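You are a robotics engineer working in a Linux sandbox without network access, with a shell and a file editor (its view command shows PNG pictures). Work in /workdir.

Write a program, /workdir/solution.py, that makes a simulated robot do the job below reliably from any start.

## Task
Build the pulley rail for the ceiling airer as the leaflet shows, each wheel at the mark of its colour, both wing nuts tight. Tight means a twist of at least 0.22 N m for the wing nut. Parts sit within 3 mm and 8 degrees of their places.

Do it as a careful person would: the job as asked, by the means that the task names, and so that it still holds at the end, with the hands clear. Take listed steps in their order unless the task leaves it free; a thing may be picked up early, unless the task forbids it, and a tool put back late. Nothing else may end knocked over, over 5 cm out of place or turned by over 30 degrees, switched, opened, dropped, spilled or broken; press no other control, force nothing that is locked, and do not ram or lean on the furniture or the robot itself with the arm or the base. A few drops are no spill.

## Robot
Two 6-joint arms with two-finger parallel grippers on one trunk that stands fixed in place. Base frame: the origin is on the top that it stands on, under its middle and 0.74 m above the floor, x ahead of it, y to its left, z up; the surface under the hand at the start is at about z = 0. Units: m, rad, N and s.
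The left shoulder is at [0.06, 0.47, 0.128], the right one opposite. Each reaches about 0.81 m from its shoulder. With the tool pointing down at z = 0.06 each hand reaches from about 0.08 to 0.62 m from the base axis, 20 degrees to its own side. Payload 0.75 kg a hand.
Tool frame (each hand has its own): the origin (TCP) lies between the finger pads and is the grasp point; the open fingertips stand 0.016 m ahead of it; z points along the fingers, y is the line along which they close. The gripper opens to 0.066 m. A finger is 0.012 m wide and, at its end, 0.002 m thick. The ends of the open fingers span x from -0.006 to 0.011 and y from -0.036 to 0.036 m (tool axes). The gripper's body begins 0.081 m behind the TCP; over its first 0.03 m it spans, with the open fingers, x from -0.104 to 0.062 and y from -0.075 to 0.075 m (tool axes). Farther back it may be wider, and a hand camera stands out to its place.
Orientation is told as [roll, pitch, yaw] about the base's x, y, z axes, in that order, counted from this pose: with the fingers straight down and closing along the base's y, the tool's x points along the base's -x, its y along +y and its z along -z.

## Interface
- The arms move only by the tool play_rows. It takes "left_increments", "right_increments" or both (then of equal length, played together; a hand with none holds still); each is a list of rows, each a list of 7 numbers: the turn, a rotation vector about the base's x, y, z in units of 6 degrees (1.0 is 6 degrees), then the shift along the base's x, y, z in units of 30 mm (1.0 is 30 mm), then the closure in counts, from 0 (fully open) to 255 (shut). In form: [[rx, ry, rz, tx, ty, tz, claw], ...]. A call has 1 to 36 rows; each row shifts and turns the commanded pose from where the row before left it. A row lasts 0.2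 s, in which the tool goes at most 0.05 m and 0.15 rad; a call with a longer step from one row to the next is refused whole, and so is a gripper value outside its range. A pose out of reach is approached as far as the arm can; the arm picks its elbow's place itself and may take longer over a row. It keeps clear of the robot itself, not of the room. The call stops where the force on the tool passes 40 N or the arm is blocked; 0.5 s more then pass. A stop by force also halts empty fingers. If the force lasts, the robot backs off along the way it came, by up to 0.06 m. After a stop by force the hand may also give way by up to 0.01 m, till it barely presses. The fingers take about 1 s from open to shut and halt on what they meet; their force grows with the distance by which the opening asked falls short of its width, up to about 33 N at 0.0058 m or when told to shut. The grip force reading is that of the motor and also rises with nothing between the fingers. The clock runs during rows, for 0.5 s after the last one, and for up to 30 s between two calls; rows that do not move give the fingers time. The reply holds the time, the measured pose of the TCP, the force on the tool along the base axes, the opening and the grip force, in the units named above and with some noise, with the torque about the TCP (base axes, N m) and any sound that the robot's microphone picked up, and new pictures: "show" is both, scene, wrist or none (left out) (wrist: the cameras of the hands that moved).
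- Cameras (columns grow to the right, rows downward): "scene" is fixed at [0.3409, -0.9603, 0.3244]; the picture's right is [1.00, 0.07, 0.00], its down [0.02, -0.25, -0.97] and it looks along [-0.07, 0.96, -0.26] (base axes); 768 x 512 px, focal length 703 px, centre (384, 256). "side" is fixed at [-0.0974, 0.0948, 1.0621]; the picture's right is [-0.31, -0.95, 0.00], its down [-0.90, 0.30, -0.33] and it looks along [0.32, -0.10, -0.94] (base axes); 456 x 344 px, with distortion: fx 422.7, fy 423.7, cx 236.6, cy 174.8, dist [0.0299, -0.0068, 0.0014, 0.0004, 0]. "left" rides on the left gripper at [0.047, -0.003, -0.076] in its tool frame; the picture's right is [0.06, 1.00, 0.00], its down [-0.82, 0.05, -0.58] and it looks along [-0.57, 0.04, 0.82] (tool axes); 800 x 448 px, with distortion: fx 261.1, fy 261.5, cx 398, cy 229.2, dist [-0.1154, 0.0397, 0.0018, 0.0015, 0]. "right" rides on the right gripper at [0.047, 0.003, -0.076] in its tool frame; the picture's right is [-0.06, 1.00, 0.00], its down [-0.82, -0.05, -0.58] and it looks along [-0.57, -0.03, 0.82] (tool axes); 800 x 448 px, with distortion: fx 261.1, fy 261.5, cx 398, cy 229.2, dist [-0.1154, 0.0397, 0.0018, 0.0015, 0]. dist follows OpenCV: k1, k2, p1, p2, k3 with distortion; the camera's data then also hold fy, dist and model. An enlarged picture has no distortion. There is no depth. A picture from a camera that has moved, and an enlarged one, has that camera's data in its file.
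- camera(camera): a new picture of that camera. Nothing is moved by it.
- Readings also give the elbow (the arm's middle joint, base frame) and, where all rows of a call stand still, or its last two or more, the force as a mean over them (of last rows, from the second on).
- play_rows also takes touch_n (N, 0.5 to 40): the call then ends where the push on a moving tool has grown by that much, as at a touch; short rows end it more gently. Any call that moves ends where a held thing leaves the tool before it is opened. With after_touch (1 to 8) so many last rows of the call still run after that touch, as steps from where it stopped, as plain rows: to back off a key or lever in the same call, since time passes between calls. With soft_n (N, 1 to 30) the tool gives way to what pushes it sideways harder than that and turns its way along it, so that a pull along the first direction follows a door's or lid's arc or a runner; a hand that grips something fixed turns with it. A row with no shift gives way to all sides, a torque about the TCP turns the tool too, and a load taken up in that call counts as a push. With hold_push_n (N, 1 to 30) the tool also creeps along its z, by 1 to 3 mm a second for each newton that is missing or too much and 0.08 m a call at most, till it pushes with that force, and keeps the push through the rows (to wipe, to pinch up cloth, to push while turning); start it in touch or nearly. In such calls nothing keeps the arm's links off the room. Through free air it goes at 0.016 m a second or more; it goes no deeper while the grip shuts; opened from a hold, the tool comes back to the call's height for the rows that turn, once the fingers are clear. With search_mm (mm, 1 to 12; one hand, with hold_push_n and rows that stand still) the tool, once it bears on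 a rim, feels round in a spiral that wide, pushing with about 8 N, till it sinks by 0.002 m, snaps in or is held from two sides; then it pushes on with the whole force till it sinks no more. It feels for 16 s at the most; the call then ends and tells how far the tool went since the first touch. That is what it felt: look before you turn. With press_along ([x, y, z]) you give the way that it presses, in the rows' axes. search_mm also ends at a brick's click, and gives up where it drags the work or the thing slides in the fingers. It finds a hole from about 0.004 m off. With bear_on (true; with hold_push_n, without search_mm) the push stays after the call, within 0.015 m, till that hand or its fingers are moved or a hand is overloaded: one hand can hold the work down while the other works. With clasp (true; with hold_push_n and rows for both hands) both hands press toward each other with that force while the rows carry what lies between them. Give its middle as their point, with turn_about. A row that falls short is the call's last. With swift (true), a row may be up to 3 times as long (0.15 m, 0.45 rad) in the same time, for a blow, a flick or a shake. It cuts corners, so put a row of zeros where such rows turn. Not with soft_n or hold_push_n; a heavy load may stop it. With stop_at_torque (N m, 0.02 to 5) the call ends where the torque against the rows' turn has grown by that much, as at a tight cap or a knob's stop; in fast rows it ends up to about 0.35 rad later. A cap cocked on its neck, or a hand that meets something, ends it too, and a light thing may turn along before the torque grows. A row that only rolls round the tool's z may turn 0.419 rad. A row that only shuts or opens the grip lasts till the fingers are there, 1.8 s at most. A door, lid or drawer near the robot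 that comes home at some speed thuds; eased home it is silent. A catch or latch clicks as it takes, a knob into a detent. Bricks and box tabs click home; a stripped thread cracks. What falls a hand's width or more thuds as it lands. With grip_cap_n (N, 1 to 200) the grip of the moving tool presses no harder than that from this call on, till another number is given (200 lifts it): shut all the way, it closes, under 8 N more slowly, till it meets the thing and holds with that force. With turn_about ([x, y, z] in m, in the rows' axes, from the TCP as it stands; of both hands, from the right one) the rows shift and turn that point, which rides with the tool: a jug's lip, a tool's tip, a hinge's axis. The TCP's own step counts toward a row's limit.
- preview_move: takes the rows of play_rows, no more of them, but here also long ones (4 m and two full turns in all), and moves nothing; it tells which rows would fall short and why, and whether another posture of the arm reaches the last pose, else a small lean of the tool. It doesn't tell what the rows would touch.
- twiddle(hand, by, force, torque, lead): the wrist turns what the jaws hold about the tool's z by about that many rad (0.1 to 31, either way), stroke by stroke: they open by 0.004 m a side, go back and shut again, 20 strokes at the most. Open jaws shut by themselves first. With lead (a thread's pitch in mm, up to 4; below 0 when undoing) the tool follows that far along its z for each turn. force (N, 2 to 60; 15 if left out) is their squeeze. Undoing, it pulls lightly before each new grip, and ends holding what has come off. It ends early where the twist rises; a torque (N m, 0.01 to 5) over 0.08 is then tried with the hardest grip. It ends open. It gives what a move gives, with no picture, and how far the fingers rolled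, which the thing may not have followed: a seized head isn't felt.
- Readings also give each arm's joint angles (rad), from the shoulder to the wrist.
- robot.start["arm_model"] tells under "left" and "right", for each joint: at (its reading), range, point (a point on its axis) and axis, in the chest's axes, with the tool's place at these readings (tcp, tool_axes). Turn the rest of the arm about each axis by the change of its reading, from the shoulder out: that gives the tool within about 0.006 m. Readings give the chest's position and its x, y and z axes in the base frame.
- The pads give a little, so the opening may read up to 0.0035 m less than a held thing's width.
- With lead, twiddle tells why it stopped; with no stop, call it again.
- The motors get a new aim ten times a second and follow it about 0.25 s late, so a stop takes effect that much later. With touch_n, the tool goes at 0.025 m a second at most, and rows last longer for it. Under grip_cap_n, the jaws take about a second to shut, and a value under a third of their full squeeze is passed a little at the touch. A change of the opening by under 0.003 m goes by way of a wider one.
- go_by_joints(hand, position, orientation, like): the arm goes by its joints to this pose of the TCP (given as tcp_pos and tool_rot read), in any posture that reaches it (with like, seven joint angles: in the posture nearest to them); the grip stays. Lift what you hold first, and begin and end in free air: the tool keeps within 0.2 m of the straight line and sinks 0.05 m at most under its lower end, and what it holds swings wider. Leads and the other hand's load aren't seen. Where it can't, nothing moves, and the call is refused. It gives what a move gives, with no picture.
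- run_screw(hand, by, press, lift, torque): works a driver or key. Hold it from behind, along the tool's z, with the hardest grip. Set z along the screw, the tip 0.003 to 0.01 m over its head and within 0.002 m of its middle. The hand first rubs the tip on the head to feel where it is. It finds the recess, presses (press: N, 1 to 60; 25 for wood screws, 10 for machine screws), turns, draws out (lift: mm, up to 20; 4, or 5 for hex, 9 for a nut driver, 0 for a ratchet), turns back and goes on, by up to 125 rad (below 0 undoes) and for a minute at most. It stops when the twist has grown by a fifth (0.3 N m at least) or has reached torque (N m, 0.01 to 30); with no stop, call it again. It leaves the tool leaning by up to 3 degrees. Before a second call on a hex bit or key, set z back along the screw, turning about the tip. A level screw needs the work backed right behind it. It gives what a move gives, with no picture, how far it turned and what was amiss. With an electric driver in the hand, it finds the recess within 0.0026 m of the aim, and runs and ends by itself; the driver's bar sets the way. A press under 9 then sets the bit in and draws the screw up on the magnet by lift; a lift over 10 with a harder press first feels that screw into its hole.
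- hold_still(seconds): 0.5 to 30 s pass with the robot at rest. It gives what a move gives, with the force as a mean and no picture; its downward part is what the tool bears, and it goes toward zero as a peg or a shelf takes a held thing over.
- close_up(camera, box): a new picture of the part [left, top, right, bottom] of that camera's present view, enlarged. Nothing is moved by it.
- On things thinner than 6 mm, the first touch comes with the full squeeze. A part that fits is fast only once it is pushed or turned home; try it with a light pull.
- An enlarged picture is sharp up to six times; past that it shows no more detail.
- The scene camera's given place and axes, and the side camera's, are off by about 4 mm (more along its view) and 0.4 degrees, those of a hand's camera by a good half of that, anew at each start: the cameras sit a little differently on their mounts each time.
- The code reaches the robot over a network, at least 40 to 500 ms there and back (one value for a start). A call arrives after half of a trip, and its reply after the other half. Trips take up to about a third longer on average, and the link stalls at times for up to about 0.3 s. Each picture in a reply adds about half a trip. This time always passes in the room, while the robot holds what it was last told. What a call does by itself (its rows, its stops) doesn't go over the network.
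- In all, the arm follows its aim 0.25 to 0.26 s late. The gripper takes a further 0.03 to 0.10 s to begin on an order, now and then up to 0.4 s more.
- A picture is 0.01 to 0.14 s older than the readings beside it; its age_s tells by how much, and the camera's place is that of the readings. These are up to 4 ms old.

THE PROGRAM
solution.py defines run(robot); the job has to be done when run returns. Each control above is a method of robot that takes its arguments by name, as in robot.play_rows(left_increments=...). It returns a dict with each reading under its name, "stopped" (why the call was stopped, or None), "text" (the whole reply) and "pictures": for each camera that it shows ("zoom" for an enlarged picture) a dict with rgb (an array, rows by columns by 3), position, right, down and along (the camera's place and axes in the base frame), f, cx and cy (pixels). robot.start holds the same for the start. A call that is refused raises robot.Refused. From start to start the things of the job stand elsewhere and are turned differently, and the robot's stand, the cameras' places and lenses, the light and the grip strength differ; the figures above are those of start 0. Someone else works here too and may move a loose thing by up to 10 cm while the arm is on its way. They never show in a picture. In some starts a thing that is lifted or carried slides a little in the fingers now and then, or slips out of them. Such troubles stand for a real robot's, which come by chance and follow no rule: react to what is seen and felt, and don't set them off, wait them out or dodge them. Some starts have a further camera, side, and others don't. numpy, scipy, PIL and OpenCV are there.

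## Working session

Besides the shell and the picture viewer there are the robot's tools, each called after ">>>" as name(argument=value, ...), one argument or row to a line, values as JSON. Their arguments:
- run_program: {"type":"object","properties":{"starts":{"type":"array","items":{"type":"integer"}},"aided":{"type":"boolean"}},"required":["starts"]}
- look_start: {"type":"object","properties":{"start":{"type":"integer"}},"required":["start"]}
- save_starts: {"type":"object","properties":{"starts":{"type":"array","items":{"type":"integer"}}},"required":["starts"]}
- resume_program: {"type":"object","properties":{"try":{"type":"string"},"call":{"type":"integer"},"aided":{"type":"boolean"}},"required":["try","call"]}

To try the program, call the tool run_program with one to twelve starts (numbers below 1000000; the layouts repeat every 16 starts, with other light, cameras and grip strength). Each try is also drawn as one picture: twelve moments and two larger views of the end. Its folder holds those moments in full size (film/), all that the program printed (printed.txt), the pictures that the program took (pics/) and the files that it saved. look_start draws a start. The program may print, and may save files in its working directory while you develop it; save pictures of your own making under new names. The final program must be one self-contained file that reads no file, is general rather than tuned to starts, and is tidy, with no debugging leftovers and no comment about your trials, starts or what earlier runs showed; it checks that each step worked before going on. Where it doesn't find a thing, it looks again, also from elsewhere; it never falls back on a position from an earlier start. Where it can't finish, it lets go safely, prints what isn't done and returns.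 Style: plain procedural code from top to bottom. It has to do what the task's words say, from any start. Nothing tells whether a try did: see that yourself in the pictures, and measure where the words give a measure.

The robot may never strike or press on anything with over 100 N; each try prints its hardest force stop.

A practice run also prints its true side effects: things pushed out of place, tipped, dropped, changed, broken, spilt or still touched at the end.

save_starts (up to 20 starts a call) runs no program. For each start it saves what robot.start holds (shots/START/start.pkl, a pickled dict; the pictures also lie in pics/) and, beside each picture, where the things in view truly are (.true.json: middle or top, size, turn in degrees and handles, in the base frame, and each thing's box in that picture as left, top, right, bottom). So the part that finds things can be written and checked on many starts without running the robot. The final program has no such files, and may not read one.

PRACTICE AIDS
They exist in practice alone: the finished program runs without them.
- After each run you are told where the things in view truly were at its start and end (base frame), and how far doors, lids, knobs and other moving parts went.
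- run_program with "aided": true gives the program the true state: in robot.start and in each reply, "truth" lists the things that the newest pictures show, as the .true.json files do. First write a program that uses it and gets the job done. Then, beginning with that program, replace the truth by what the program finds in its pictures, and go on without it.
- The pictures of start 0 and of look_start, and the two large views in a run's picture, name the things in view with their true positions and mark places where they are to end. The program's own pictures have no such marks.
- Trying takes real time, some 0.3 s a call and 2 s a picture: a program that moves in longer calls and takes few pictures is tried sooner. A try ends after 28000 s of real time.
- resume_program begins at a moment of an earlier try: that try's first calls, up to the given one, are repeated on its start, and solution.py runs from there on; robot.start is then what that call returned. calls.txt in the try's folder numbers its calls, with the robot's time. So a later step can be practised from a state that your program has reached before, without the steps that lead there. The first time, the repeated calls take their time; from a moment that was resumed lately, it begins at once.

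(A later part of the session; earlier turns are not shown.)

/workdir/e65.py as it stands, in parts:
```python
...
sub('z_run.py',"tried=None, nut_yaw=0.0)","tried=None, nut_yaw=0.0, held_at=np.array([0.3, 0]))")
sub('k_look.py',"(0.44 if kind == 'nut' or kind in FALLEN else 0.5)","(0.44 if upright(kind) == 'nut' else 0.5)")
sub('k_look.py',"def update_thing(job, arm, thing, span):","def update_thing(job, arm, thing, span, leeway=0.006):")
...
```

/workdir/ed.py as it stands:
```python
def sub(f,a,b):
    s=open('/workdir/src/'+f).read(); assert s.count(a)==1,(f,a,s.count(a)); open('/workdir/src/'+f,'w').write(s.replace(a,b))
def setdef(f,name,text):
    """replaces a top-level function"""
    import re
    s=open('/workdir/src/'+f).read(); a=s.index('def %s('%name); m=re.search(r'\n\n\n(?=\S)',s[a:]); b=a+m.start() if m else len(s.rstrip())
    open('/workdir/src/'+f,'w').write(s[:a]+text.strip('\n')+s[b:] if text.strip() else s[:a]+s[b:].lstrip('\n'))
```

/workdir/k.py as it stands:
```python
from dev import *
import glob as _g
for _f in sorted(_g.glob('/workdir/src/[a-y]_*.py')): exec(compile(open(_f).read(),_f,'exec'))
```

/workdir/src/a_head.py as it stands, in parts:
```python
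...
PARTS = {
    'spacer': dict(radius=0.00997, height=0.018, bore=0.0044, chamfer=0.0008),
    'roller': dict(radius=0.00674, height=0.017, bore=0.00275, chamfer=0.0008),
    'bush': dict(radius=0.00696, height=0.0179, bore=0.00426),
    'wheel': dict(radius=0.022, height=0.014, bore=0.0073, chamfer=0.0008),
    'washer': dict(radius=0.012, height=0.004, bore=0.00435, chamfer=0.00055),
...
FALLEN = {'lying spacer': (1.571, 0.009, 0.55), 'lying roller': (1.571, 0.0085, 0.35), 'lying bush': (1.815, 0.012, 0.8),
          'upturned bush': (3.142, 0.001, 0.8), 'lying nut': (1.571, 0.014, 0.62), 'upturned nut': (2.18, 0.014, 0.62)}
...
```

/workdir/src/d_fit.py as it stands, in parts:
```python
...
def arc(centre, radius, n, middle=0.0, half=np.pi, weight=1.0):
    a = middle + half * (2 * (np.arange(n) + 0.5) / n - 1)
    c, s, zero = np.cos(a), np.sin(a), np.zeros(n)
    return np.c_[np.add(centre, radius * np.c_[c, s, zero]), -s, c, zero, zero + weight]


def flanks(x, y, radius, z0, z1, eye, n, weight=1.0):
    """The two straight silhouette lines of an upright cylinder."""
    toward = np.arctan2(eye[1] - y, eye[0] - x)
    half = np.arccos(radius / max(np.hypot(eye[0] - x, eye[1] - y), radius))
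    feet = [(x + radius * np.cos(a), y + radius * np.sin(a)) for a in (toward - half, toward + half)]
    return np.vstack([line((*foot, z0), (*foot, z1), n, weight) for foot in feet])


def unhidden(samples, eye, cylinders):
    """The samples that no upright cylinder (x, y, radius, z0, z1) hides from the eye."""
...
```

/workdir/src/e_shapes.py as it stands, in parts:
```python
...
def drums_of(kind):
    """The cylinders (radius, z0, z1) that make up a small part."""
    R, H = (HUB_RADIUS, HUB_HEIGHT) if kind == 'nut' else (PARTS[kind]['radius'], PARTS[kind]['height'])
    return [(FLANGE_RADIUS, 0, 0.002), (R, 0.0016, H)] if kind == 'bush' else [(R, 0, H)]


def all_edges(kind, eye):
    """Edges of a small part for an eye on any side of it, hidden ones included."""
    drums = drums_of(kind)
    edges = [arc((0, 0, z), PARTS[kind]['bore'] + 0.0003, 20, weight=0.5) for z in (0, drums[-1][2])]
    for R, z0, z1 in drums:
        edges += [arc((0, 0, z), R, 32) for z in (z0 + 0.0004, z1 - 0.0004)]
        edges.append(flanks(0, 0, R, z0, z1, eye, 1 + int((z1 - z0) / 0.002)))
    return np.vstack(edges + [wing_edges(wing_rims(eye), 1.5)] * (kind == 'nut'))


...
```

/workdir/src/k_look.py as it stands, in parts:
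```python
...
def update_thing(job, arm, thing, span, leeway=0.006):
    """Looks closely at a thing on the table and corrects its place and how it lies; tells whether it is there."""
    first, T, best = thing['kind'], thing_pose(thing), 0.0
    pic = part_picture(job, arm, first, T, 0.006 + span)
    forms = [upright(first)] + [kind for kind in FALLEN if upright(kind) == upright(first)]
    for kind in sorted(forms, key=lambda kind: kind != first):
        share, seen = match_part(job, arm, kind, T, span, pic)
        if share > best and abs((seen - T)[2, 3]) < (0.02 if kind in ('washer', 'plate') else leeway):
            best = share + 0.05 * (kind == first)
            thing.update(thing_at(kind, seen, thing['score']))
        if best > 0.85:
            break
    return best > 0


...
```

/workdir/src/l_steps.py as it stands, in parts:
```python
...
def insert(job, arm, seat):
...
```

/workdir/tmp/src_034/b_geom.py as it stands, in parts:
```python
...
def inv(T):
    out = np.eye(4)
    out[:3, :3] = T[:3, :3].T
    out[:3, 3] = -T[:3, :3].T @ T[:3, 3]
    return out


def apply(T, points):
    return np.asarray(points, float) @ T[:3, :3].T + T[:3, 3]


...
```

```bash
cd /workdir; cat src/l_steps.py src/m_nuts.py
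```

```text
# ---------------------------------------------------------------- picking and placing

def part_pose(arm):
    return where(arm) @ arm['holds']['pose']


def carry(job, arm, goal, far=True):
    """Brings the held part to a pose."""
    T = goal @ inv(arm['holds']['pose'])
    arrive(job, arm, way_to(job, arm, T) if far else [T])


def let_go(job, arm):
    set_gap(job, arm, open_gap(release(arm)['kind']))
    move(job, arm, [raised(where(arm), 0.02), raised(at_travel_height(where(arm)), 0.01)])
    if arm['unsure']:
        rebase(job, arm, aim_for(arm, where(arm)))


def lever_of(kind):
    return 0.145 if kind == 'plate' else 0.01


def pick(job, arm, thing, tilt, yaw):
    """Looks at a part, grips it and lifts it; False if it stands so that another grip has to be chosen."""
    kind, hold = thing['kind'], hold_of(thing['kind'], tilt)
    arm['claw'] = 255 * (1 - max(open_gap(kind), 0.04) / FULL_GAP)
    for span in (0.016, 0.008):
        before = thing_pose(thing, yaw)
        over = raised(before @ inv(hold), 0.05)
        arrive(job, arm, way_to(job, arm, over) if span > 0.01 else [over])
        if not update_thing(job, arm, thing, span):
            job['things'] = [other for other in job['things'] if other is not thing]
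            raise Setback('the %s is not where it was' % kind)
        turn = wrap(thing['yaw'] - yaw, np.pi) * (grip_yaws(arm, kind, yaw) is not None)
        if abs(turn) > 0.3 or thing['kind'] != kind:
            return False
        yaw += turn
        if np.linalg.norm(thing['place'] - before[:2, 3]) < 0.004 and abs(turn) < 0.02:
            break
    goal, lever = thing_pose(thing, yaw), min(lever_of(kind), 0.04)
    arm['claw'] = 255 * (1 - open_gap(kind) / FULL_GAP)
    settle(job, arm, hold, raised(goal, shape_of(kind)['height'] + 0.007 - GRIP_HEIGHT[family(kind)]), 0.001, lever)
    on_peg = kind == 'washer' and thing['z'] > PEG_HEIGHT / 2
    hold, leeway = hold @ pose(shift=(0, 0, 0.003 * on_peg)), 0.0012 if kind in ('washer', 'plate') else 0.0022
    for short in (0, leeway / 2, leeway / 2):
        touched = lower(job, arm, hold, raised(goal, short), lever, touch_n=7)
        above = (where(arm) @ hold - goal)[2, 3]
        job['trace'].append(('at', ((where(arm) @ hold - goal)[:3, 3] * 1e3).round(1)))  #D
        if touched or above < leeway:
            break
    if above > leeway + 0.001 + 0.003 * (kind in FALLEN) and apply(where(arm), gripper_points(arm['gap']))[:, 2].min() > 0.002:
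        raise Setback('something is in the way of the fingers at the %s' % kind)
    set_gap(job, arm, 0)
    arm['holds'] = dict(kind=kind, pose=inv(where(arm)) @ goal, sag=arm['sag'])
    arm['holds']['pose'][1, 3] = 0
    job['things'] = [other for other in job['things'] if other is not thing]
    job['trace'].append(('gap', arm['gap']))  #D
    if not grips(arm, kind):
        let_go(job, arm)
        raise Setback('the %s was not gripped' % kind)
    rise(job, arm, 0.04)
    if kind == 'plate':
        carry(job, arm, raised(pose((0, 0, yaw), goal[:3, 3]), 0.05), far=False)
    return True


def put_down(job, arm, place, yaw, tipped=np.eye(4)):
    """Sets the held part on the table, tipped from how it was picked if asked, and returns it as a thing there."""
    kind, spot = arm['holds']['kind'], pose((0, 0, yaw), place)
    goal = spot @ tipped
    carry(job, arm, raised(goal, 0.04))
    see_held(job, arm)
    settle(job, arm, arm['holds']['pose'], raised(goal, 0.002), 0.003)
    lower(job, arm, arm['holds']['pose'], raised(goal, -0.006), step=0.0015, touch_n=4)
    job['trace'].append(('down', ((part_pose(arm) - goal)[2, 3] * 1e3).round(1)))  #D
    spot[:2, 3] += (part_pose(arm) - goal)[:2, 3]
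    job['things'].append(thing_at(kind, spot))
    let_go(job, arm)
    return job['things'][-1]


def set_out(job, thing):
    """Moves a part to a clear place; one that has fallen over is turned upright on the way, as far as the hand can."""
    kind = thing['kind']
    arm, tilt, yaw, _ = feasible_plan(job, thing, plan_pick(job, thing))
    if not pick(job, arm, thing, tilt, yaw):
        return
    held, tipped = arm['holds'], np.eye(4)
    if kind in FALLEN:
        held['pose'] = held['pose'] @ about(2, np.pi * (tilt < 0))
        tipped = leaning(kind, lean_left(kind, tilt)) @ inv(leaning(kind, FALLEN[kind][0]))
    thing = put_down(job, arm, *handover_spot(job, arm, arm, kind, held['pose'] @ inv(tipped)), tipped)
    if kind in FALLEN and lean_left(kind, tilt) < FALLEN[kind][2]:
        thing.update(kind=upright(kind), yaw=thing['yaw'] + np.pi / 2)
    elif kind in FALLEN:
        thing.update(kind='lying ' + upright(kind))


def search(job, kind):
    """Looks for a missing part from well above: at doubtful things, at patches that used to be bare, along the rail."""
    level = PLATE_SEAT + PLATE_THICK if plate_is_on(job) else RAIL_TOP
    sure = [thing for thing in job['things'] if thing['score'] > SURE]
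    guesses = [(thing_pose(thing), 0.016) for thing in likeliest(job, kind, 5) if thing['score'] <= SURE]
    guesses += [(pose(shift=(*place, 0)), 0.02) for place in job['patches'][:8]]
    guesses += [(seat_pose(job, (kind, x, 0.002, level)), 0.028) for x in np.linspace(-0.16, 0.16, 8)]
    taken = [thing['place'] for thing in sure]
    taken += [seat_pose(job, seat)[:2, 3] for seat in job['fitted'] if seat[0] == family(kind)]
    for T, span in guesses:
        arm = nearest_arm(job, T)
        way = T[:2, 3] - arm['shoulder'][:2]
        reach = np.clip(np.linalg.norm(way) - 0.03, 0.24, 0.45)
        above = hand_pose((*(arm['shoulder'][:2] + reach * way / np.linalg.norm(way)), 0.16), np.arctan2(*way[::-1]))
        if strain(arm, above) == np.inf or clearance(apply(above, gripper_points(FULL_GAP)), obstacles(job)[1]) < 0.03:
            continue
        take_turn(job, arm)
        arm['claw'], thing = 0.0, thing_at(kind, T)
        move(job, arm, way_to(job, arm, above), rest=2)
        job['trace'].append(('search', T[:2, 3].round(3)))  #D
        if update_thing(job, arm, thing, span, 0.014) and all(np.linalg.norm(thing['place'] - p) > 0.008 for p in taken):
            thing['z'] = T[2, 3]
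            job['things'] = [other for other in job['things'] if other['score'] > SURE or apart(other, thing) > 0.02]
            job['things'].append(thing)
            return


def sure_ones(job, kind, count):
    return [thing for thing in likeliest(job, kind, count) if thing['score'] > SURE]


def neighbour_in_way(job, thing):
    """A part that stands so close to this one that no grip on it is free, or None."""
    near = [other for other in job['things'] if other is not thing and other['score'] > SURE
            and apart(other, thing) < shape_of(other['kind'])['radius'] + shape_of(thing['kind'])['radius'] + 0.015
            and other['kind'] != 'plate' and other['z'] < PEG_HEIGHT / 2]
    if near and all(plan[0] > COLLISION for plan in plan_pick(job, thing)):
        return min(near, key=partial(apart, thing))
    return None


def fetch(job, seat, wanted):
    """Gets a part for a seat into a hand that can fit it, by way of the table if need be."""
    kind = seat[0]
    if len(sure_ones(job, kind, wanted)) < wanted and kind != 'plate':
        search(job, kind)
    for _ in range(12):
        likely = sure_ones(job, kind, wanted)
        if not likely:
            raise Setback('no %s was found' % kind)
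        thing = max(likely, key=lambda thing: thing['place'][1] + (thing['score'] == 1))
        neighbour = neighbour_in_way(job, thing)
        if neighbour or thing['kind'] in FALLEN:
            set_out(job, neighbour or thing)
            continue
        arm, tilt, yaw, taker = feasible_plan(job, thing, plan_transfer(job, thing, seat))
        if pick(job, arm, thing, tilt, yaw):
            if taker is None:
                return arm
            put_down(job, arm, *handover_spot(job, arm, taker, kind, arm['holds']['pose']))
    raise Setback('no %s could be fetched' % kind)


def pin_top(seat):
    return PIN_TOP if seat[1:3] in PINS else AXLE_TOP if seat[1:3] in AXLES else STUD_TOP


def line_up(job, arm, seat, turn, far):
    """Brings the held part just over its pin, by what the hand's camera shows of both.

    A part that would hide its pin is first held beside it. Tells whether it worked; None if the rail is not there."""
    over = partial(seat_pose, job, seat, turn, pin_top(seat) + 0.001)
    aside = {'plate': (0, 0.066 * np.sign(over()[0, 1]), 0), 'washer': (0.02, 0, 0), 'nut': (0.03, 0, 0)}.get(seat[0])
    carry(job, arm, raised(over(), 0.023) @ pose(shift=aside or (0, 0, 0)), far)
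    if see_rail(job, arm) is None:
        return None
    if not see_held(job, arm):
        return False
    if seat[0] in ('washer', 'nut'):
        see_stud(job, arm, seat)
    if aside:
        carry(job, arm, raised(over(), 0.015), far=False)
    return settle(job, arm, arm['holds']['pose'], over(), 0.0008, lever_of(seat[0]))


def rock_down(job, arm, level):
    """Eases a part that has stuck on down, till it is below a level; tells whether it got there."""
    for force, sway in ((4, 0), (5, 0.012), (7, 0.022)):
        job['trace'].append(('z', ((part_pose(arm) - job['goal'])[:3, 3] * 1e3).round(1)))  #D
        if part_pose(arm)[2, 3] < level:
            break
        rock(job, arm, force, sway)
    return part_pose(arm)[2, 3] < level


def push_on(job, arm, seat, turn):
    """Slides the held part down its pin; tells whether it got to its seat.

    A wheel has to find its bush. A washer is let go early, as the fingertips stand out below it."""
    over, hold, lever = partial(seat_pose, job, seat, turn), arm['holds']['pose'], lever_of(seat[0])
    rim, end = pin_top(seat), seat[3] + 0.005 * (seat[0] == 'washer')
    job['goal'] = over()  #D
    if seat[0] in COLOURS:
        rim = BUSH_TOP
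        lower(job, arm, hold, over(rim + 0.002), step=0.002)
    lower(job, arm, hold, over(rim - 0.005), lever, step=0.0015)
    if not rock_down(job, arm, rim - 0.004):
        return False
    if part_pose(arm)[2, 3] > end:
        rise(job, arm, end - 0.002 - part_pose(arm)[2, 3], 0.003)
    return rock_down(job, arm, end + 0.003) and np.linalg.norm((part_pose(arm) - over())[:2, 3]) < 0.007


def seat_turn(job, arm, seat):
    cost, yaw = seat_yaws(job, arm, arm['holds']['pose'], seat)[0]
    if cost == np.inf:
        raise Setback('the seat of the %s is out of reach' % seat[0])
    return yaw - job['state'][SLOTS['rail']][2]


def is_seated(job, arm, seat):
    """Looks whether a part sits where it belongs, if need be from several places, and notes it as fitted if so."""
    above = where(arm)
    job['fitted'].append((family(seat[0]),) + seat[1:])
    if seat[0] == 'plate':
        tie(job, 'plate', 'rail')
    for number, shift in enumerate(((0, 0, 0), (0.015, 0, 0), (0, 0.02, -0.01), (0, -0.02, -0.01))):
        if number:
            move(job, arm, [above @ pose(shift=shift)], rest=2)
        pic, goal = see_rail(job, arm), seat_pose(job, seat)
        if seat[0] == 'nut':
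            goal = pose((0, 0, job['nut_yaw']), raised(goal, 0.008)[:3, 3])
        seen = see_part(job, arm, seat[0], goal, 0.004, None if number or seat[0] == 'nut' else pic)
        if seen is not None and (np.abs(seen - goal)[:3, 3] < (0.003, 0.003, 0.005)).all():
            return True
    job['fitted'].pop()
    return False


def has_landed(job, seat):
    """Looks whether a part that was lost from the hand or from sight is on its seat after all."""
    arm, hold = nearest_arm(job, seat_pose(job, seat)), hold_of(seat[0], 0)
    cost, yaw = seat_yaws(job, arm, hold, seat)[0]
    if cost == np.inf:
        return False
    take_turn(job, arm)
    move(job, arm, way_to(job, arm, at_travel_height(tool_at(hold, seat_pose(job, seat)[:3, 3], yaw))), rest=2)
    return is_seated(job, arm, seat)


def insert(job, arm, seat):
    kind, turn, far = seat[0], seat_turn(job, arm, seat), True
    job['tried'] = seat
    job['trace'].append(('turn', round(np.degrees(wrap(turn)))))  #D
    for _ in range(6):
        lined_up = line_up(job, arm, seat, turn, far)
        if lined_up and (start_thread if kind == 'nut' else push_on)(job, arm, seat, turn):
            break
        rise(job, arm, max(pin_top(seat) - part_pose(arm)[2, 3], 0) + 0.025)
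        far = lined_up is None
        if far:
            seek_rail(job, arm)
            turn = seat_turn(job, arm, seat)
    else:
        raise Setback('the %s does not go on its pin' % kind)
    job['nut_yaw'] = yaw_of(part_pose(arm))
    let_go(job, arm)
    if not is_seated(job, arm, seat):
        raise Setback('the %s is not on its seat' % kind)

# ---------------------------------------------------------------- the wing nuts
# The wrist turns a nut half a turn at a time, up to a roll of ROLL_END, and only ever forward while it grips.

def roll(job, arm, angle, step, rest, **options):
    """Rolls the hand; returns the twist against it, and whether the call was stopped."""
    count = max(int(np.ceil(abs(angle) / step)), 1)
    aims = [arm['aim'] @ about(2, angle * k / count) for k in range(1, count + 1)]
    reply = play(job, arm, aims + aims[-1:] * rest, **options)
    return reply[arm['hand'] + '_torque'][2], bool(reply['stopped'])


def stroke(job, arm):
    return roll(job, arm, ROLL_END - joints(arm, arm['aim'])[5], 0.12, 1, stop_at_torque=0.15)


def start_thread(job, arm, seat, turn):
    """Sinks the held nut over the stud's tip and gives it its first half turn; False if it stays on top of the stud."""
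    tip, before = seat_pose(job, seat, turn, STUD_TOP - 0.0035), joints(arm, arm['aim'])[5]
    job['goal'] = seat_pose(job, seat)  #D
    lower(job, arm, arm['holds']['pose'], tip, step=0.0015)
    job['trace'].append(('tip', ((part_pose(arm) - seat_pose(job, seat))[:3, 3] * 1e3).round(1), job['robot'].last[arm['hand'] + '_contact_force']))  #D
    if not rock_down(job, arm, STUD_TOP) or np.linalg.norm((part_pose(arm) - tip)[:2, 3]) > 0.0025:
        return False
    stroke(job, arm)
    job['trace'].append(('stroke', job['robot'].last['stopped'], ((part_pose(arm) - seat_pose(job, seat))[:3, 3] * 1e3).round(1)))  #D
    if part_pose(arm)[2, 3] < STUD_TOP - 0.0002:
        return True
    roll(job, arm, before - joints(arm, arm['aim'])[5], 0.12, 1)
    return False


def draw_up(job, arm, goal):
    """Turns on in short steps until the twist reads as much as the goal, or the wrist is at its end."""
    while joints(arm, arm['aim'])[5] < ROLL_END + 0.2:
        twist, stopped = roll(job, arm, 0.04, 0.02, 3)
        job['trace'].append(twist)  #D
        if stopped:
            raise Setback('the hand was stopped while it turned the nut')
        if twist >= goal:
            return True
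    return False


def across_hub(arm, nut):
    """The nut's upright pose, with that one of its two yaws which leaves the wrist a long stroke."""
    waist = np.arctan2(*(nut[:2, 3] - arm['shoulder'][:2])[::-1])
    middle = waist - (ROLL_END - np.pi)
    return pose((0, 0, middle + wrap(yaw_of(nut) - middle, np.pi)), nut[:3, 3])


def look_at_nut(job, arm, nut, hold):
    """Brings the open hand over a nut on its stud, and returns the nut's pose."""
    arm['claw'] = 255 * (1 - NUT_CLEAR / FULL_GAP)
    for span, height in ((0.007, 0.014), (0.012, 0.014), (0.012, 0.022), (0.012, 0.018), (0.012, 0.028)):
        over = raised(nut, height) @ inv(hold)
        near = np.linalg.norm((over - where(arm))[:2, 3]) < 0.015
        arrive(job, arm, [raised(where(arm), 0.012), over] if near else way_to(job, arm, over))
        seen = see_part(job, arm, 'nut', nut, span)
        if seen is not None:
            turn, shift = wrap(yaw_of(seen) - yaw_of(nut), np.pi), np.linalg.norm((seen - nut)[:2, 3])
            nut = pose((0, 0, yaw_of(nut) + turn), seen[:3, 3])
            if abs(turn) < 0.25 and shift < 0.006:
                return nut
            nut = across_hub(arm, nut)
    raise Setback('the nut was not seen on its stud')


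def tighten(job, seat):
    """Runs a nut down its stud, looking at it before each new grip, and draws it tight."""
    arm = nearest_arm(job, seat_pose(job, seat))
    take_turn(job, arm)
    nut = across_hub(arm, pose((0, 0, job['nut_yaw']), seat_pose(job, seat, z=0.037)[:3, 3]))
    hold, idle = hold_of('nut', 0), [0.1]
    for number in range(30):
        before, nut = nut, look_at_nut(job, arm, nut, hold)
        if number:
            # A nut that is gripped beside the roll axis drags the rail along, by twice that distance a stroke.
            hold[0, 3] = np.clip(hold[0, 3] + 0.35 * where(arm)[:3, 0] @ (nut - before)[:3, 3], -0.001, 0.005)
        for height in (0.0035, 0.0005):
            lower(job, arm, hold, raised(nut, height))
        set_gap(job, arm, 0)
        if not grips(arm, 'nut'):
            job['trace'].append(('regrip', arm['gap']))  #D
            set_gap(job, arm, NUT_CLEAR)
            continue
        twist, stopped = stroke(job, arm)
        job['trace'].append(('N', round(nut[2, 3] * 1e3, 1), round(hold[0, 3] * 1e3, 1), twist, stopped))  #D
        idle += [twist] * (not stopped)
        tight = stopped and draw_up(job, arm, np.median(idle) + TIGHT_TWIST)
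        set_gap(job, arm, NUT_CLEAR)
        nut = across_hub(arm, placed(where(arm) @ hold, nut[:3, 3]))
        if arm['unsure']:
            rise(job, arm, 0.03)
        if tight:
            if nut[2, 3] > NUT_SEAT + 0.004:
                raise Setback('the nut jams above its seat')
            rise(job, arm, 0.04)
            see_rail(job, arm)
            return
    raise Setback('the nut does not come tight')
```

```bash
cd /workdir; cat src/z_run.py rec.py x10.py ed.py
```

```text
# ---------------------------------------------------------------- the job

def make_job(robot):
    job = dict(robot=robot, arms={hand: make_arm(robot.start, hand) for hand in ('left', 'right')},
               fitted=[], things=[], others=np.zeros((0, 4)), tried=None, nut_yaw=0.0, held_at=np.array([0.3, 0]))
    job['trace'] = []  #D
    return job


def prepare(job):
    """Calibrates both arms, maps the table and reads the rail's marks."""
    job.update(found=set(), stands=[])
    start_filter(job)
    for arm in job['arms'].values():
        rebase(job, arm, hand_pose((0.22, 0.42 * arm['side'], 0.22), 0))
    views = []
    for arm in job['arms'].values():
        views += calibrate(job, arm) + survey(job, arm)
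        say(job, 'calibrated', np.degrees(arm['errors'][:6]).round(1))  #D
    if 'plate' not in job['found']:
        raise Setback('the plate was not found')
    job['rest'], job['things'] = bar_pose(job, 'plate'), things_in(job, views)
    job['stands'] = stands_of(job)
    maps = table_maps(views)
    chart(job, *maps)
    job['bare'], job['patches'] = maps[0], []
    job['marks'] = read_marks(job, views)
    say(job, job['marks'], [(t['kind'], round(float(t['score']), 2)) for t in job['things']])  #D


def free_hands(job):
    """Puts down what a hand holds, and lifts both hands clear of the work."""
    for arm in job['arms'].values():
        if arm['holds']:
            kind, hold = arm['holds']['kind'], arm['holds']['pose']
            rise(job, arm, 0.04)
            if kind == 'plate':
                put_down(job, arm, job['rest'][:3, 3], grip_yaws(arm, kind, yaw_of(job['rest']))[0])
            else:
                put_down(job, arm, *handover_spot(job, arm, arm, kind, hold))
        elif where(arm)[2, 3] < TRAVEL_HEIGHT:
            set_gap(job, arm, arm['gap'] + 0.012 * (arm['claw'] == 255))
            rise(job, arm, TRAVEL_HEIGHT + 0.01 - where(arm)[2, 3])
        if arm['unsure']:
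            rebase(job, arm, aim_for(arm, where(arm)))


def look_again(job, shift):
    """Maps the table anew, from places that lie a little beside the former ones."""
    views = []
    for arm in job['arms'].values():
        arm['claw'] = 0.0
        with suppress(Setback):
            views.append((arm, seek_rail(job, arm)))
        views += survey(job, arm, shift)
    bare, seen, pale = table_maps(views)
    job['things'] = with_former(job, things_in(job, views), bare)
    job['patches'], job['bare'] = new_patches(job, bare, seen), job['bare'] | bare
    chart(job, bare, seen, pale)
    say(job, 'patches', np.round(job['patches'], 3).tolist())  #D
    say(job, [(t['kind'], t['place'].round(3), round(float(t['score']), 2)) for t in job['things']])  #D


def seats_of(job):
    """The leaflet's steps; each seat is a kind of part and its place on the rail."""
    def leftmost_first(kind, places, z):
        return sorted(((kind, x, y, z) for x, y in places), key=lambda seat: -seat_pose(job, seat)[1, 3])
    return (leftmost_first('spacer', STUDS, RAIL_TOP) + leftmost_first('roller', PINS, RAIL_TOP)
            + leftmost_first('bush', AXLES, RAIL_TOP)
            + [(colour, x, y, RAIL_TOP + 0.002) for colour, (x, y) in zip(job['marks'], AXLES)]
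            + [('plate', 0.0, 0.0, PLATE_SEAT)]
            + leftmost_first('washer', STUDS, WASHER_SEAT) + leftmost_first('nut', STUDS, NUT_SEAT))


def fit_part(job, seat, wanted):
    if (family(seat[0]),) + seat[1:] not in job['fitted'] and not (job['tried'] == seat and has_landed(job, seat)):
        insert(job, fetch(job, seat, wanted), seat)
    if seat[0] == 'nut':
        tighten(job, seat)


def persist(job, step):
    """Does a step; after a setback it frees the hands, looks again and tries anew. Tells whether it worked."""
    for attempt in range(5):
        try:
            if attempt:
                free_hands(job)
            if attempt and 'marks' in job:
                look_again(job, 0.012 * (attempt - 2))
            step()
            return True
        except (Setback, job['robot'].Refused) as setback:
            say(job, 'Setback:', setback)  #D
            print('Setback:', setback)
    return False


def withdraw(job):
    free_hands(job)
    for arm in job['arms'].values():
        park(job, arm)


def build(job):
    seats = seats_of(job)
    for number, seat in enumerate(seats):
        if number < job.get('first', 0): continue  #D
        checkpoint(job, number)  #D
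        wanted = sum(other[0] == seat[0] for other in seats[number:])
        if not persist(job, partial(fit_part, job, seat, wanted)):
            print('Not done:', ', '.join(other[0] for other in seats[number:]))
            return
    checkpoint(job, len(seats))  #D
    print('The rail is built and both wing nuts are tight.')


def run(robot):
    robot = Rec(robot)  #D
    job = make_job(robot)
    if persist(job, partial(prepare, job)):
        build(job)
    else:
        print('Not done: nothing was fitted.')
    try:
        withdraw(job)
    except (Setback, robot.Refused) as setback:
        print('The hands could not be withdrawn:', setback)

import pickle, time
LOG=[]
def slim(r):
    return {k:({c:{a:b for a,b in p.items() if a!='rgb'} for c,p in v.items()} if k=='pictures' else v) for k,v in r.items()}
class Rec:
    def __init__(s,robot): s.r=robot; s.start=robot.start; s.Refused=robot.Refused; s.last=robot.start; LOG.append(('start',{},slim(robot.start),0)); s.f=open('log.pkl','wb'); pickle.dump(LOG[0],s.f)
    def __getattr__(s,name):
        f=getattr(s.r,name)
        def g(**k):
            t=time.time(); r=f(**k)
            LOG.append((name,k,slim(r),time.time()-t))
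            if 'left_tcp_pos' in r: s.last=r
            pickle.dump(LOG[-1],s.f); s.f.flush()
            return r
        return g
def checkpoint(job,number):
    pickle.dump(({k:v for k,v in job.items() if k!='robot'},len(LOG)-1),open('ck%02d.pkl'%number,'wb'))
    say(job,'step',number)
def resume(robot,path):
    job,c=pickle.load(open('/workdir/runs/'+path,'rb'))
    job['robot']=Rec(robot); job['trace']=[]; job.setdefault('tried',None); job.setdefault('held_at',np.array([.3,0])); job.setdefault('nut_yaw',0.0)
    for h,a in job['arms'].items(): a['errors']=job['state'][SLOTS[h]]; a.setdefault('unsure',False)
    return job
def say(job, *words):
    with open('trace.txt', 'a') as f:
        print('   ', ' '.join(str(t) for t in job['trace']).replace('np.float64', '').replace('np.float32', '').replace('array', '').replace("'", '').replace(', ', ',').replace('  ', ' '), file=f)
        print('[%d]' % (len(LOG) - 1), *words, file=f)
    job['trace'].clear()

def toss(job,arm,rng):
    kind=arm['holds']['kind']
    place,yaw=handover_spot(job,arm,arm,kind,arm['holds']['pose'])
    carry(job,arm,pose((0,0,yaw),place+(0,0,0.075)))
    T=where(arm); a=rng.uniform(0,6.28)
    T2=placed(pose(np.array([np.cos(a),np.sin(a),0])*0.55)@T,T[:3,3])
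    move(job,arm,[T2],rest=1)
    say(job,'tossed',kind,place.round(3))
    set_gap(job,arm,0.066)
def run(robot):
    job=resume(robot,CK); rng=np.random.default_rng(SEED)
    if 'bare' not in job:
        job['bare']=np.zeros(MAP_SIZE,bool); look_again(job,0)
    real=globals()['insert']; seats=seats_of(job); drops=[seats[k] for k in DROPS]
    def dropping(job,arm,seat):
        if seat in drops:
            drops.remove(seat); toss(job,arm,rng)
        return real(job,arm,seat)
    globals()['insert']=dropping
    for number in range(FIRST,LAST+1):
        seat=seats[number]; checkpoint(job,number)
        if not persist(job,partial(fit_part,job,seat,sum(o[0]==seat[0] for o in seats[number:]))): say(job,'FAILED',seat)
    say(job,'end')
def sub(f,a,b):
    s=open('/workdir/src/'+f).read(); assert s.count(a)==1,(f,a,s.count(a)); open('/workdir/src/'+f,'w').write(s.replace(a,b))
def setdef(f,name,text):
    """replaces a top-level function"""
    import re
    s=open('/workdir/src/'+f).read(); a=s.index('def %s('%name); m=re.search(r'\n\n\n(?=\S)',s[a:]); b=a+m.start() if m else len(s.rstrip())
    open('/workdir/src/'+f,'w').write(s[:a]+text.strip('\n')+s[b:] if text.strip() else s[:a]+s[b:].lstrip('\n'))
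```

```bash
cd /workdir; cat t55.py; cat t47.py | head -40; ls runs | tail -30; df -h . | tail -1
```

```text
from t47 import *
import k as K
ims=[]
for d,a,b,kind,pl in (('runs/037_start43',184,186,'lying roller',(0.175,0.057)),('runs/037_start43',213,215,'lying roller',(0.175,0.057)),('runs/037_start43',308,310,'lying bush',(0.25,0.055))):
    for job,p in list(nutpics(d,a,b))[:1]:
        arm=job['arms'][p['hand']]; job['trace']=[]
        sh,T=K.match_part(job,arm,kind,pose(shift=(*pl,0)),0.016,p); print(job['trace'])
        T=inv(true_camera(arm,p))@T
        ims.append(show(p,T,outline_of(kind)(inv(T)[:3,3]),3)[372:972,900:1500])
cv2.imwrite('tmp/a.png',np.hstack(ims))
from v import *
import sys
def nutpics(d,a,b):
    n=max(int(f[-6:-4]) for f in glob.glob(d+'/ck*.pkl') if pickle.load(open(f,'rb'))[1]<=a)
    job=ck(d,n); L=readlog(d)
    fs=sorted(glob.glob(d+'/pics/*zoom.png'),key=lambda f:int(os.path.basename(f).split('_')[0])); k=max(len(fs)-sum(l[0]=='close_up' for l in L),0)
    for i,(nm,ar,r,t) in enumerate(L):
        if 'left_tcp_pos' in r: last=r
        if nm=='close_up':
            k+=1
            if a<=i<=b:
                p=load(fs[k-1]); p.update(r['pictures']['zoom']); h=ar['camera']; p.update(hand=h,call=i,load=None,gap=last[h+'_finger_gap'],read=tool_pose(last,h)); yield job,p
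if __name__=='__main__':
    ims=[]
    for d,a,b in (('runs/033_start33',640,648),('runs/033_start34',606,614),('runs/033_start26',790,798)):
        for job,p in list(nutpics(d,a,b))[-4:]:
            ims.append(cv2.resize(p['rgb'][:,176:624,::-1],(380,380)))
    cv2.imwrite('tmp/a.png',np.vstack([np.hstack(ims[i:i+4]) for i in range(0,12,4)]))
030_start22
031_start22
032_start21
033_start25
033_start26
033_start29
033_start30
033_start31
033_start32
033_start33
033_start34
033_start35
033_start36
033_start37
033_start39
034_start32
034_start38
034_start40
034_start41
034_start42
034_start43
034_start44
034_start45
034_start46
034_start47
034_start48
034_start49
035_start43
036_start43
037_start43
/dev/vda        252G  8.3G   73G  11% /
```

```bash
cd /workdir; cat > tmp/e.py <<'EOF'
import sys; sys.path.insert(0,'/workdir')
from ed import *
setdef('e_shapes.py','fallen_outline','''
def fallen_outline(kind, T, eye):
    """Edges of a small part that lies at the pose T; an edge counts the less, the more it points at the eye."""
    eye = apply(inv(T), eye)
    solids = [(0, 0, R - 0.0003, z0 + 0.0007, z1 - 0.0007) for R, z0, z1 in drums_of(kind)]
    edges = unhidden(all_edges(kind, eye), eye, solids)
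    weights = edges[:, 6] * (1 - (edges[:, 3:6] @ eye) ** 2 / (eye @ eye))
    return np.c_[apply(T, edges[:, :3]), edges[:, 3:6] @ T[:3, :3].T, weights]
''')
EOF
python3 tmp/e.py; ./build.sh; cat k.py | head; head -20 v.py; python3 t55.py
```

```text
from dev import *
import glob as _g
for _f in sorted(_g.glob('/workdir/src/[a-y]_*.py')): exec(compile(open(_f).read(),_f,'exec'))
from k import *
def ck(d,n):
    job,c=pickle.load(open(f'{d}/ck%02d.pkl'%n,'rb'))
    for h,a in job['arms'].items(): a['errors']=job['state'][SLOTS[h]]
    return job
def zooms(d):
    """pictures with the call number and the last reading before"""
    L=readlog(d); out=[]; last=None
    files={tuple(np.round(json.load(open(f))['position'],6))+(round(json.load(open(f))['f'],2),):f[:-5] for f in glob.glob(d+'/pics/*zoom.json')}
    fs=sorted(glob.glob(d+'/pics/*zoom.png'),key=lambda f:int(os.path.basename(f).split('_')[0])); k=max(len(fs)-sum(l[0]=='close_up' for l in L),0)
    for i,(n,a,r,t) in enumerate(L):
        if 'left_tcp_pos' in r: last=r
        if n=='close_up':
            p=load(fs[k]); k+=1
            p.update(r['pictures']['zoom']); p['hand']=a['camera']; p['call']=i; p['load']=None; p['last']=last
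            if a['camera'] in('left','right'): p['gap']=last[a['camera']+'_finger_gap']; p['read']=tool_pose(last,a['camera'])
            out.append(p)
    return out
def show(p,T,S,scale=2,blind=None,gain=1.0,reach=4):
    im=cv2.resize((255*(p['rgb'][:,:,::-1]/255.)**(1/gain)).astype(np.uint8),None,fx=scale,fy=scale,interpolation=cv2.INTER_CUBIC)
[('see', 'lying roller', np.float64(0.74), array([-0.6, -1.7,  7.2]), array([0.1, 0.9]))]
[('see', 'lying roller', np.float64(0.68), array([-0.2, -1.9,  6.4]), array([0.1, 1. ]))]
[('see', 'lying bush', np.float64(0.64), array([-0.4, -1.4, -1.3]), array([-0. ,  0.3]))]
```

View /workdir/tmp/a.png

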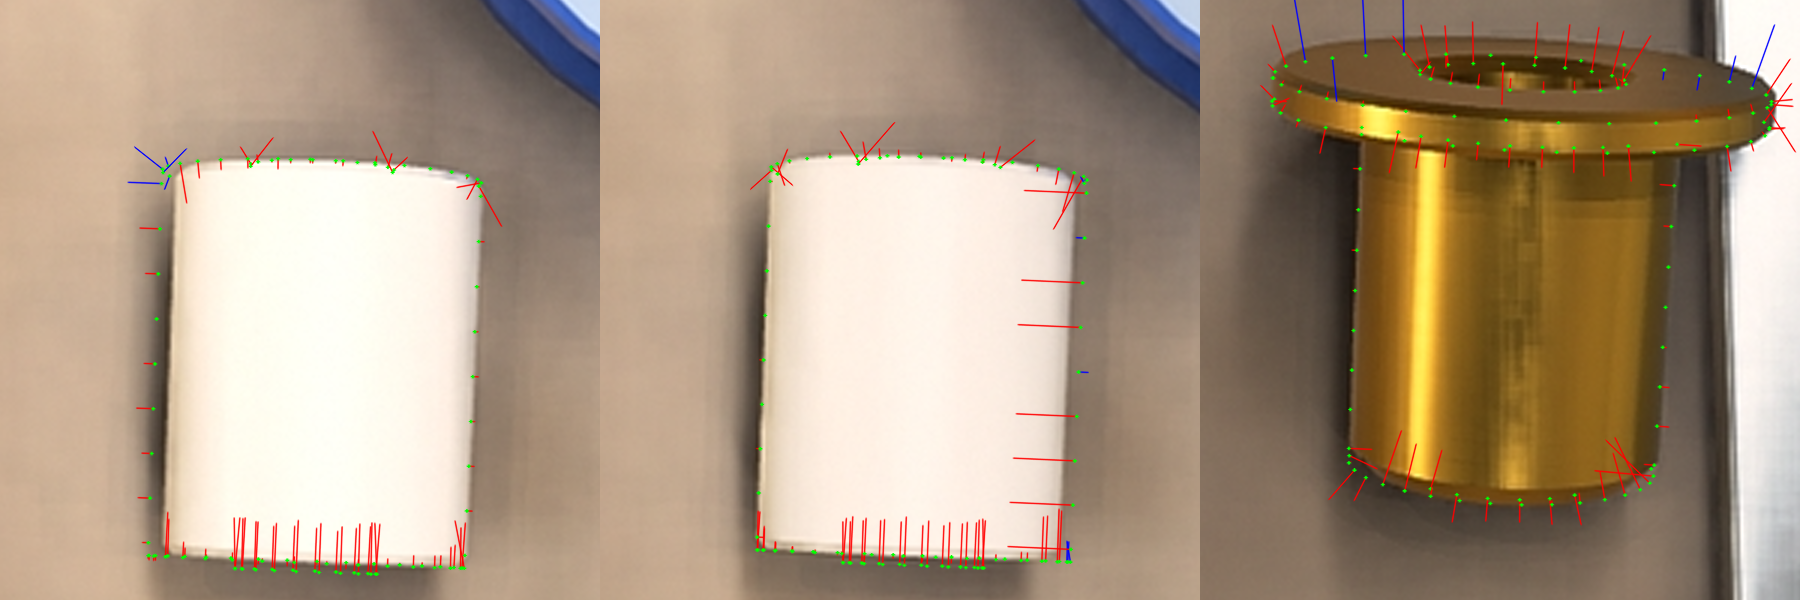

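```bash
cd /workdir; cat > tmp/e.py <<'EOF'
import sys; sys.path.insert(0,'/workdir')
from ed import *
sub('e_shapes.py',"edges.append(flanks(0, 0, R, z0, z1, eye, 1 + int((z1 - z0) / 0.002)))","edges.append(flanks(0, 0, R, z0, z1, eye, 1 + int((z1 - z0) / 0.001), 1.5))")
sub('e_shapes.py',"edges = [arc((0, 0, z), PARTS[kind]['bore'] + 0.0003, 20, weight=0.5) for z in (0, drums[-1][2])]",
"edges = [arc((0, 0, z), PARTS[kind]['bore'] + 0.0003, 20, weight=0.8 * abs(eye[2]) / np.linalg.norm(eye))\n             for z in (0, drums[-1][2])]")
sub('e_shapes.py',"edges += [arc((0, 0, z), R, 32) for z in (z0 + 0.0004, z1 - 0.0004)]","edges += [arc((0, 0, z), R - 0.0001, 32) for z in (z0 + 0.0002, z1 - 0.0002)]")
EOF
python3 tmp/e.py; python3 t55.py; cat t52.py
```

```text
[('see', 'lying roller', np.float64(0.85), array([-0.1, -1.7,  0.9]), array([0.1, 1.2]))]
[('see', 'lying roller', np.float64(0.84), array([-0.2, -1.8,  0.8]), array([0.1, 1. ]))]
[('see', 'lying bush', np.float64(0.79), array([-0.5, -1. , -0.3]), array([ 0. , -0.8]))]
from t47 import *
import time
ims=[]
for d,a,b,kind,pl in (('runs/033_start30',217,219,'bush',(0.394,0.103)),('runs/033_start31',725,731,'nut',(0.334,0.085)),('runs/033_start37',452,500,'nut',(0.179,0.033))):
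    for job,p in list(nutpics(d,a,b))[-1:]:
        arm=job['arms'][p['hand']]; job['trace']=[]
        th=thing_at(kind,pose(shift=(*pl,0)))
        globals()['part_picture']; import k as K; K.part_picture=lambda *a:p
        t=time.time(); print(K.update_thing(job,arm,th,0.016),th,time.time()-t); print(job['trace'])
        T=inv(true_camera(arm,p))@thing_pose(th)
        ims.append(show(p,T,outline_of(th['kind'])(inv(T)[:3,3]))[150:750,500:1100])
cv2.imwrite('tmp/a.png',np.hstack(ims))
for k in FALLEN: print(k,apply(leaning(k,FALLEN[k][0]),(0,0,FALLEN[k][1])))
```

```bash
cd /workdir; python3 t52.py
```

```text
True {'kind': 'lying bush', 'score': 1.0, 'place': array([0.397, 0.106]), 'z': np.float64(-0.0023485807897021815), 'yaw': np.float64(-2.301477140659262), 'lean': array([-0.,  0.,  0.])} 1.4785020351409912
[('see', 'bush', np.float64(0.26), array([-1.1,  2.1, -1.9]), array([-0.1, -0. ])), ('see', 'lying bush', np.float64(0.82), array([ 2.8,  2.7, -2.3]), array([1.4, 1.5])), ('see', 'upturned bush', np.float64(0.29), array([  3.5,  -1.4, -10.8]), array([0.4, 0. ]))]
True {'kind': 'upturned nut', 'score': 1.0, 'place': array([0.335, 0.09 ]), 'z': np.float64(0.003454112312216151), 'yaw': np.float64(-1.7966572296851266), 'lean': array([ 0., -0.,  0.])} 2.76821231842041
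[('see', 'nut', np.float64(0.27), array([ 7.4,  3.1, 17.3]), array([0. , 0.2])), ('see', 'lying nut', np.float64(0.31), array([ 1.9,  4.8, -1. ]), array([-0. ,  0.2])), ('see', 'upturned nut', np.float64(0.57), array([1.5, 5.2, 3.5]), array([-0.2, -1.5]))]
True {'kind': 'upturned nut', 'score': 1.0, 'place': array([0.171, 0.032]), 'z': np.float64(-0.003650690196281392), 'yaw': np.float64(0.2984589816564809), 'lean': array([-0., -0.,  0.])} 2.813333749771118
[('see', 'nut', np.float64(0.25), array([-5.2,  2.1,  9.5]), array([-0.2, -0. ])), ('see', 'lying nut', np.float64(0.26), array([ 7. , -7.9, 17.1]), array([-0.1,  0.3])), ('see', 'upturned nut', np.float64(0.47), array([-7.8, -1.2, -3.7]), array([-0.7,  0.7]))]
lying spacer [0.   0.   0.01]
lying roller [0.    0.    0.007]
lying bush [0.    0.    0.008]
upturned bush [0.    0.    0.017]
lying nut [0.    0.    0.008]
upturned nut [0.    0.    0.005]
```

```bash
cd /workdir; cat > tmp/e.py <<'EOF'
import sys; sys.path.insert(0,'/workdir')
from ed import *
sub('k_look.py',"""        if share > best and abs((seen - T)[2, 3]) < (0.02 if kind in ('washer', 'plate') else leeway):
""","""        limit = 0.02 if kind in ('washer', 'plate') else leeway + 0.003 * (kind in FALLEN)
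        if share > best and abs((seen - T)[2, 3]) < limit:
""")
EOF
python3 tmp/e.py; grep -n "step 1[4-8]" runs/034_start43/trace.txt; (cat x10.py; echo "CK='034_start43/ck16.pkl'; SEED=1; DROPS=[16,17]; FIRST,LAST=16,17") > tmp/x.py; ./build.sh tmp/x.py
```

```text
66:[344] step 14
70:[369] step 15
74:[390] step 16
82:[530] step 17
86:[657] step 18
```

>>> resume_program(
  try="034_start43",
  call=390,
)

```text
start 43: the program ran to its end; ended at 1734 s after 362 calls; force stops 0; side effects: none; picture: runs/038_start43/film.png
truly, at the start (base frame, m): steel pulley rail middle [0.31, -0.067, 0.02], turned -82.0 degrees; white guide roller middle [0.23, -0.144, 0.009], turned 147.0 degrees; white guide roller middle [0.223, -0.412, 0.009], turned 180.0 degrees; white guide roller middle [0.156, -0.155, 0.009], turned 61.0 degrees; brass bush middle [0.325, 0.345, 0.009], turned 131.0 degrees; red pulley wheel middle [0.338, 0.206, 0.007], turned -129.0 degrees; brass bush middle [0.039, 0.256, 0.009], turned 141.0 degrees; yellow pulley wheel middle [0.115, -0.027, 0.007], turned 13.0 degrees; brass bush middle [0.515, 0.239, 0.009], turned -94.0 degrees; green pulley wheel middle [0.255, 0.166, 0.007], turned 84.0 degrees; brass bush middle [0.44, 0.147, 0.009], turned 100.0 degrees; blue pulley wheel middle [0.203, 0.085, 0.007], turned 64.0 degrees; teal cover plate middle [0.438, -0.074, 0.014], turned -86.0 degrees; black spacer middle [0.138, -0.09, 0.009], turned -79.0 degrees; orange fibre washer middle [0.453, -0.291, 0.016], turned -86.0 degrees; black spacer middle [0.114, -0.182, 0.009], turned 134.0 degrees
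truly, at the end (base frame, m): steel pulley rail middle [0.306, -0.061, 0.02], turned -82.0 degrees; white guide roller middle [0.317, 0.005, 0.014], turned 177.0 degrees; white guide roller middle [0.336, -0.122, 0.014], turned -105.0 degrees; white guide roller middle [0.326, -0.059, 0.014], turned 46.0 degrees; brass bush middle [0.291, 0.033, 0.014], turned 144.0 degrees; red pulley wheel middle [0.291, 0.033, 0.014], turned -145.0 degrees; brass bush middle [0.3, -0.03, 0.014], turned 154.0 degrees; yellow pulley wheel middle [0.3, -0.03, 0.014], turned 119.0 degrees; brass bush middle [0.309, -0.093, 0.014], turned -139.0 degrees; green pulley wheel middle [0.309, -0.094, 0.014], turned 68.0 degrees; brass bush middle [0.318, -0.156, 0.014], turned 39.0 degrees; blue pulley wheel middle [0.318, -0.157, 0.014], turned 33.0 degrees; teal cover plate middle [0.304, -0.062, 0.025], turned -82.0 degrees; black spacer middle [0.284, 0.082, 0.014], turned -65.0 degrees; orange fibre washer middle [0.283, 0.082, 0.029], turned -77.0 degrees; black spacer middle [0.325, -0.206, 0.014], turned 104.0 degrees
Setback: the nut slipped out of the fingers
Setback: the nut slipped out of the fingers
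```

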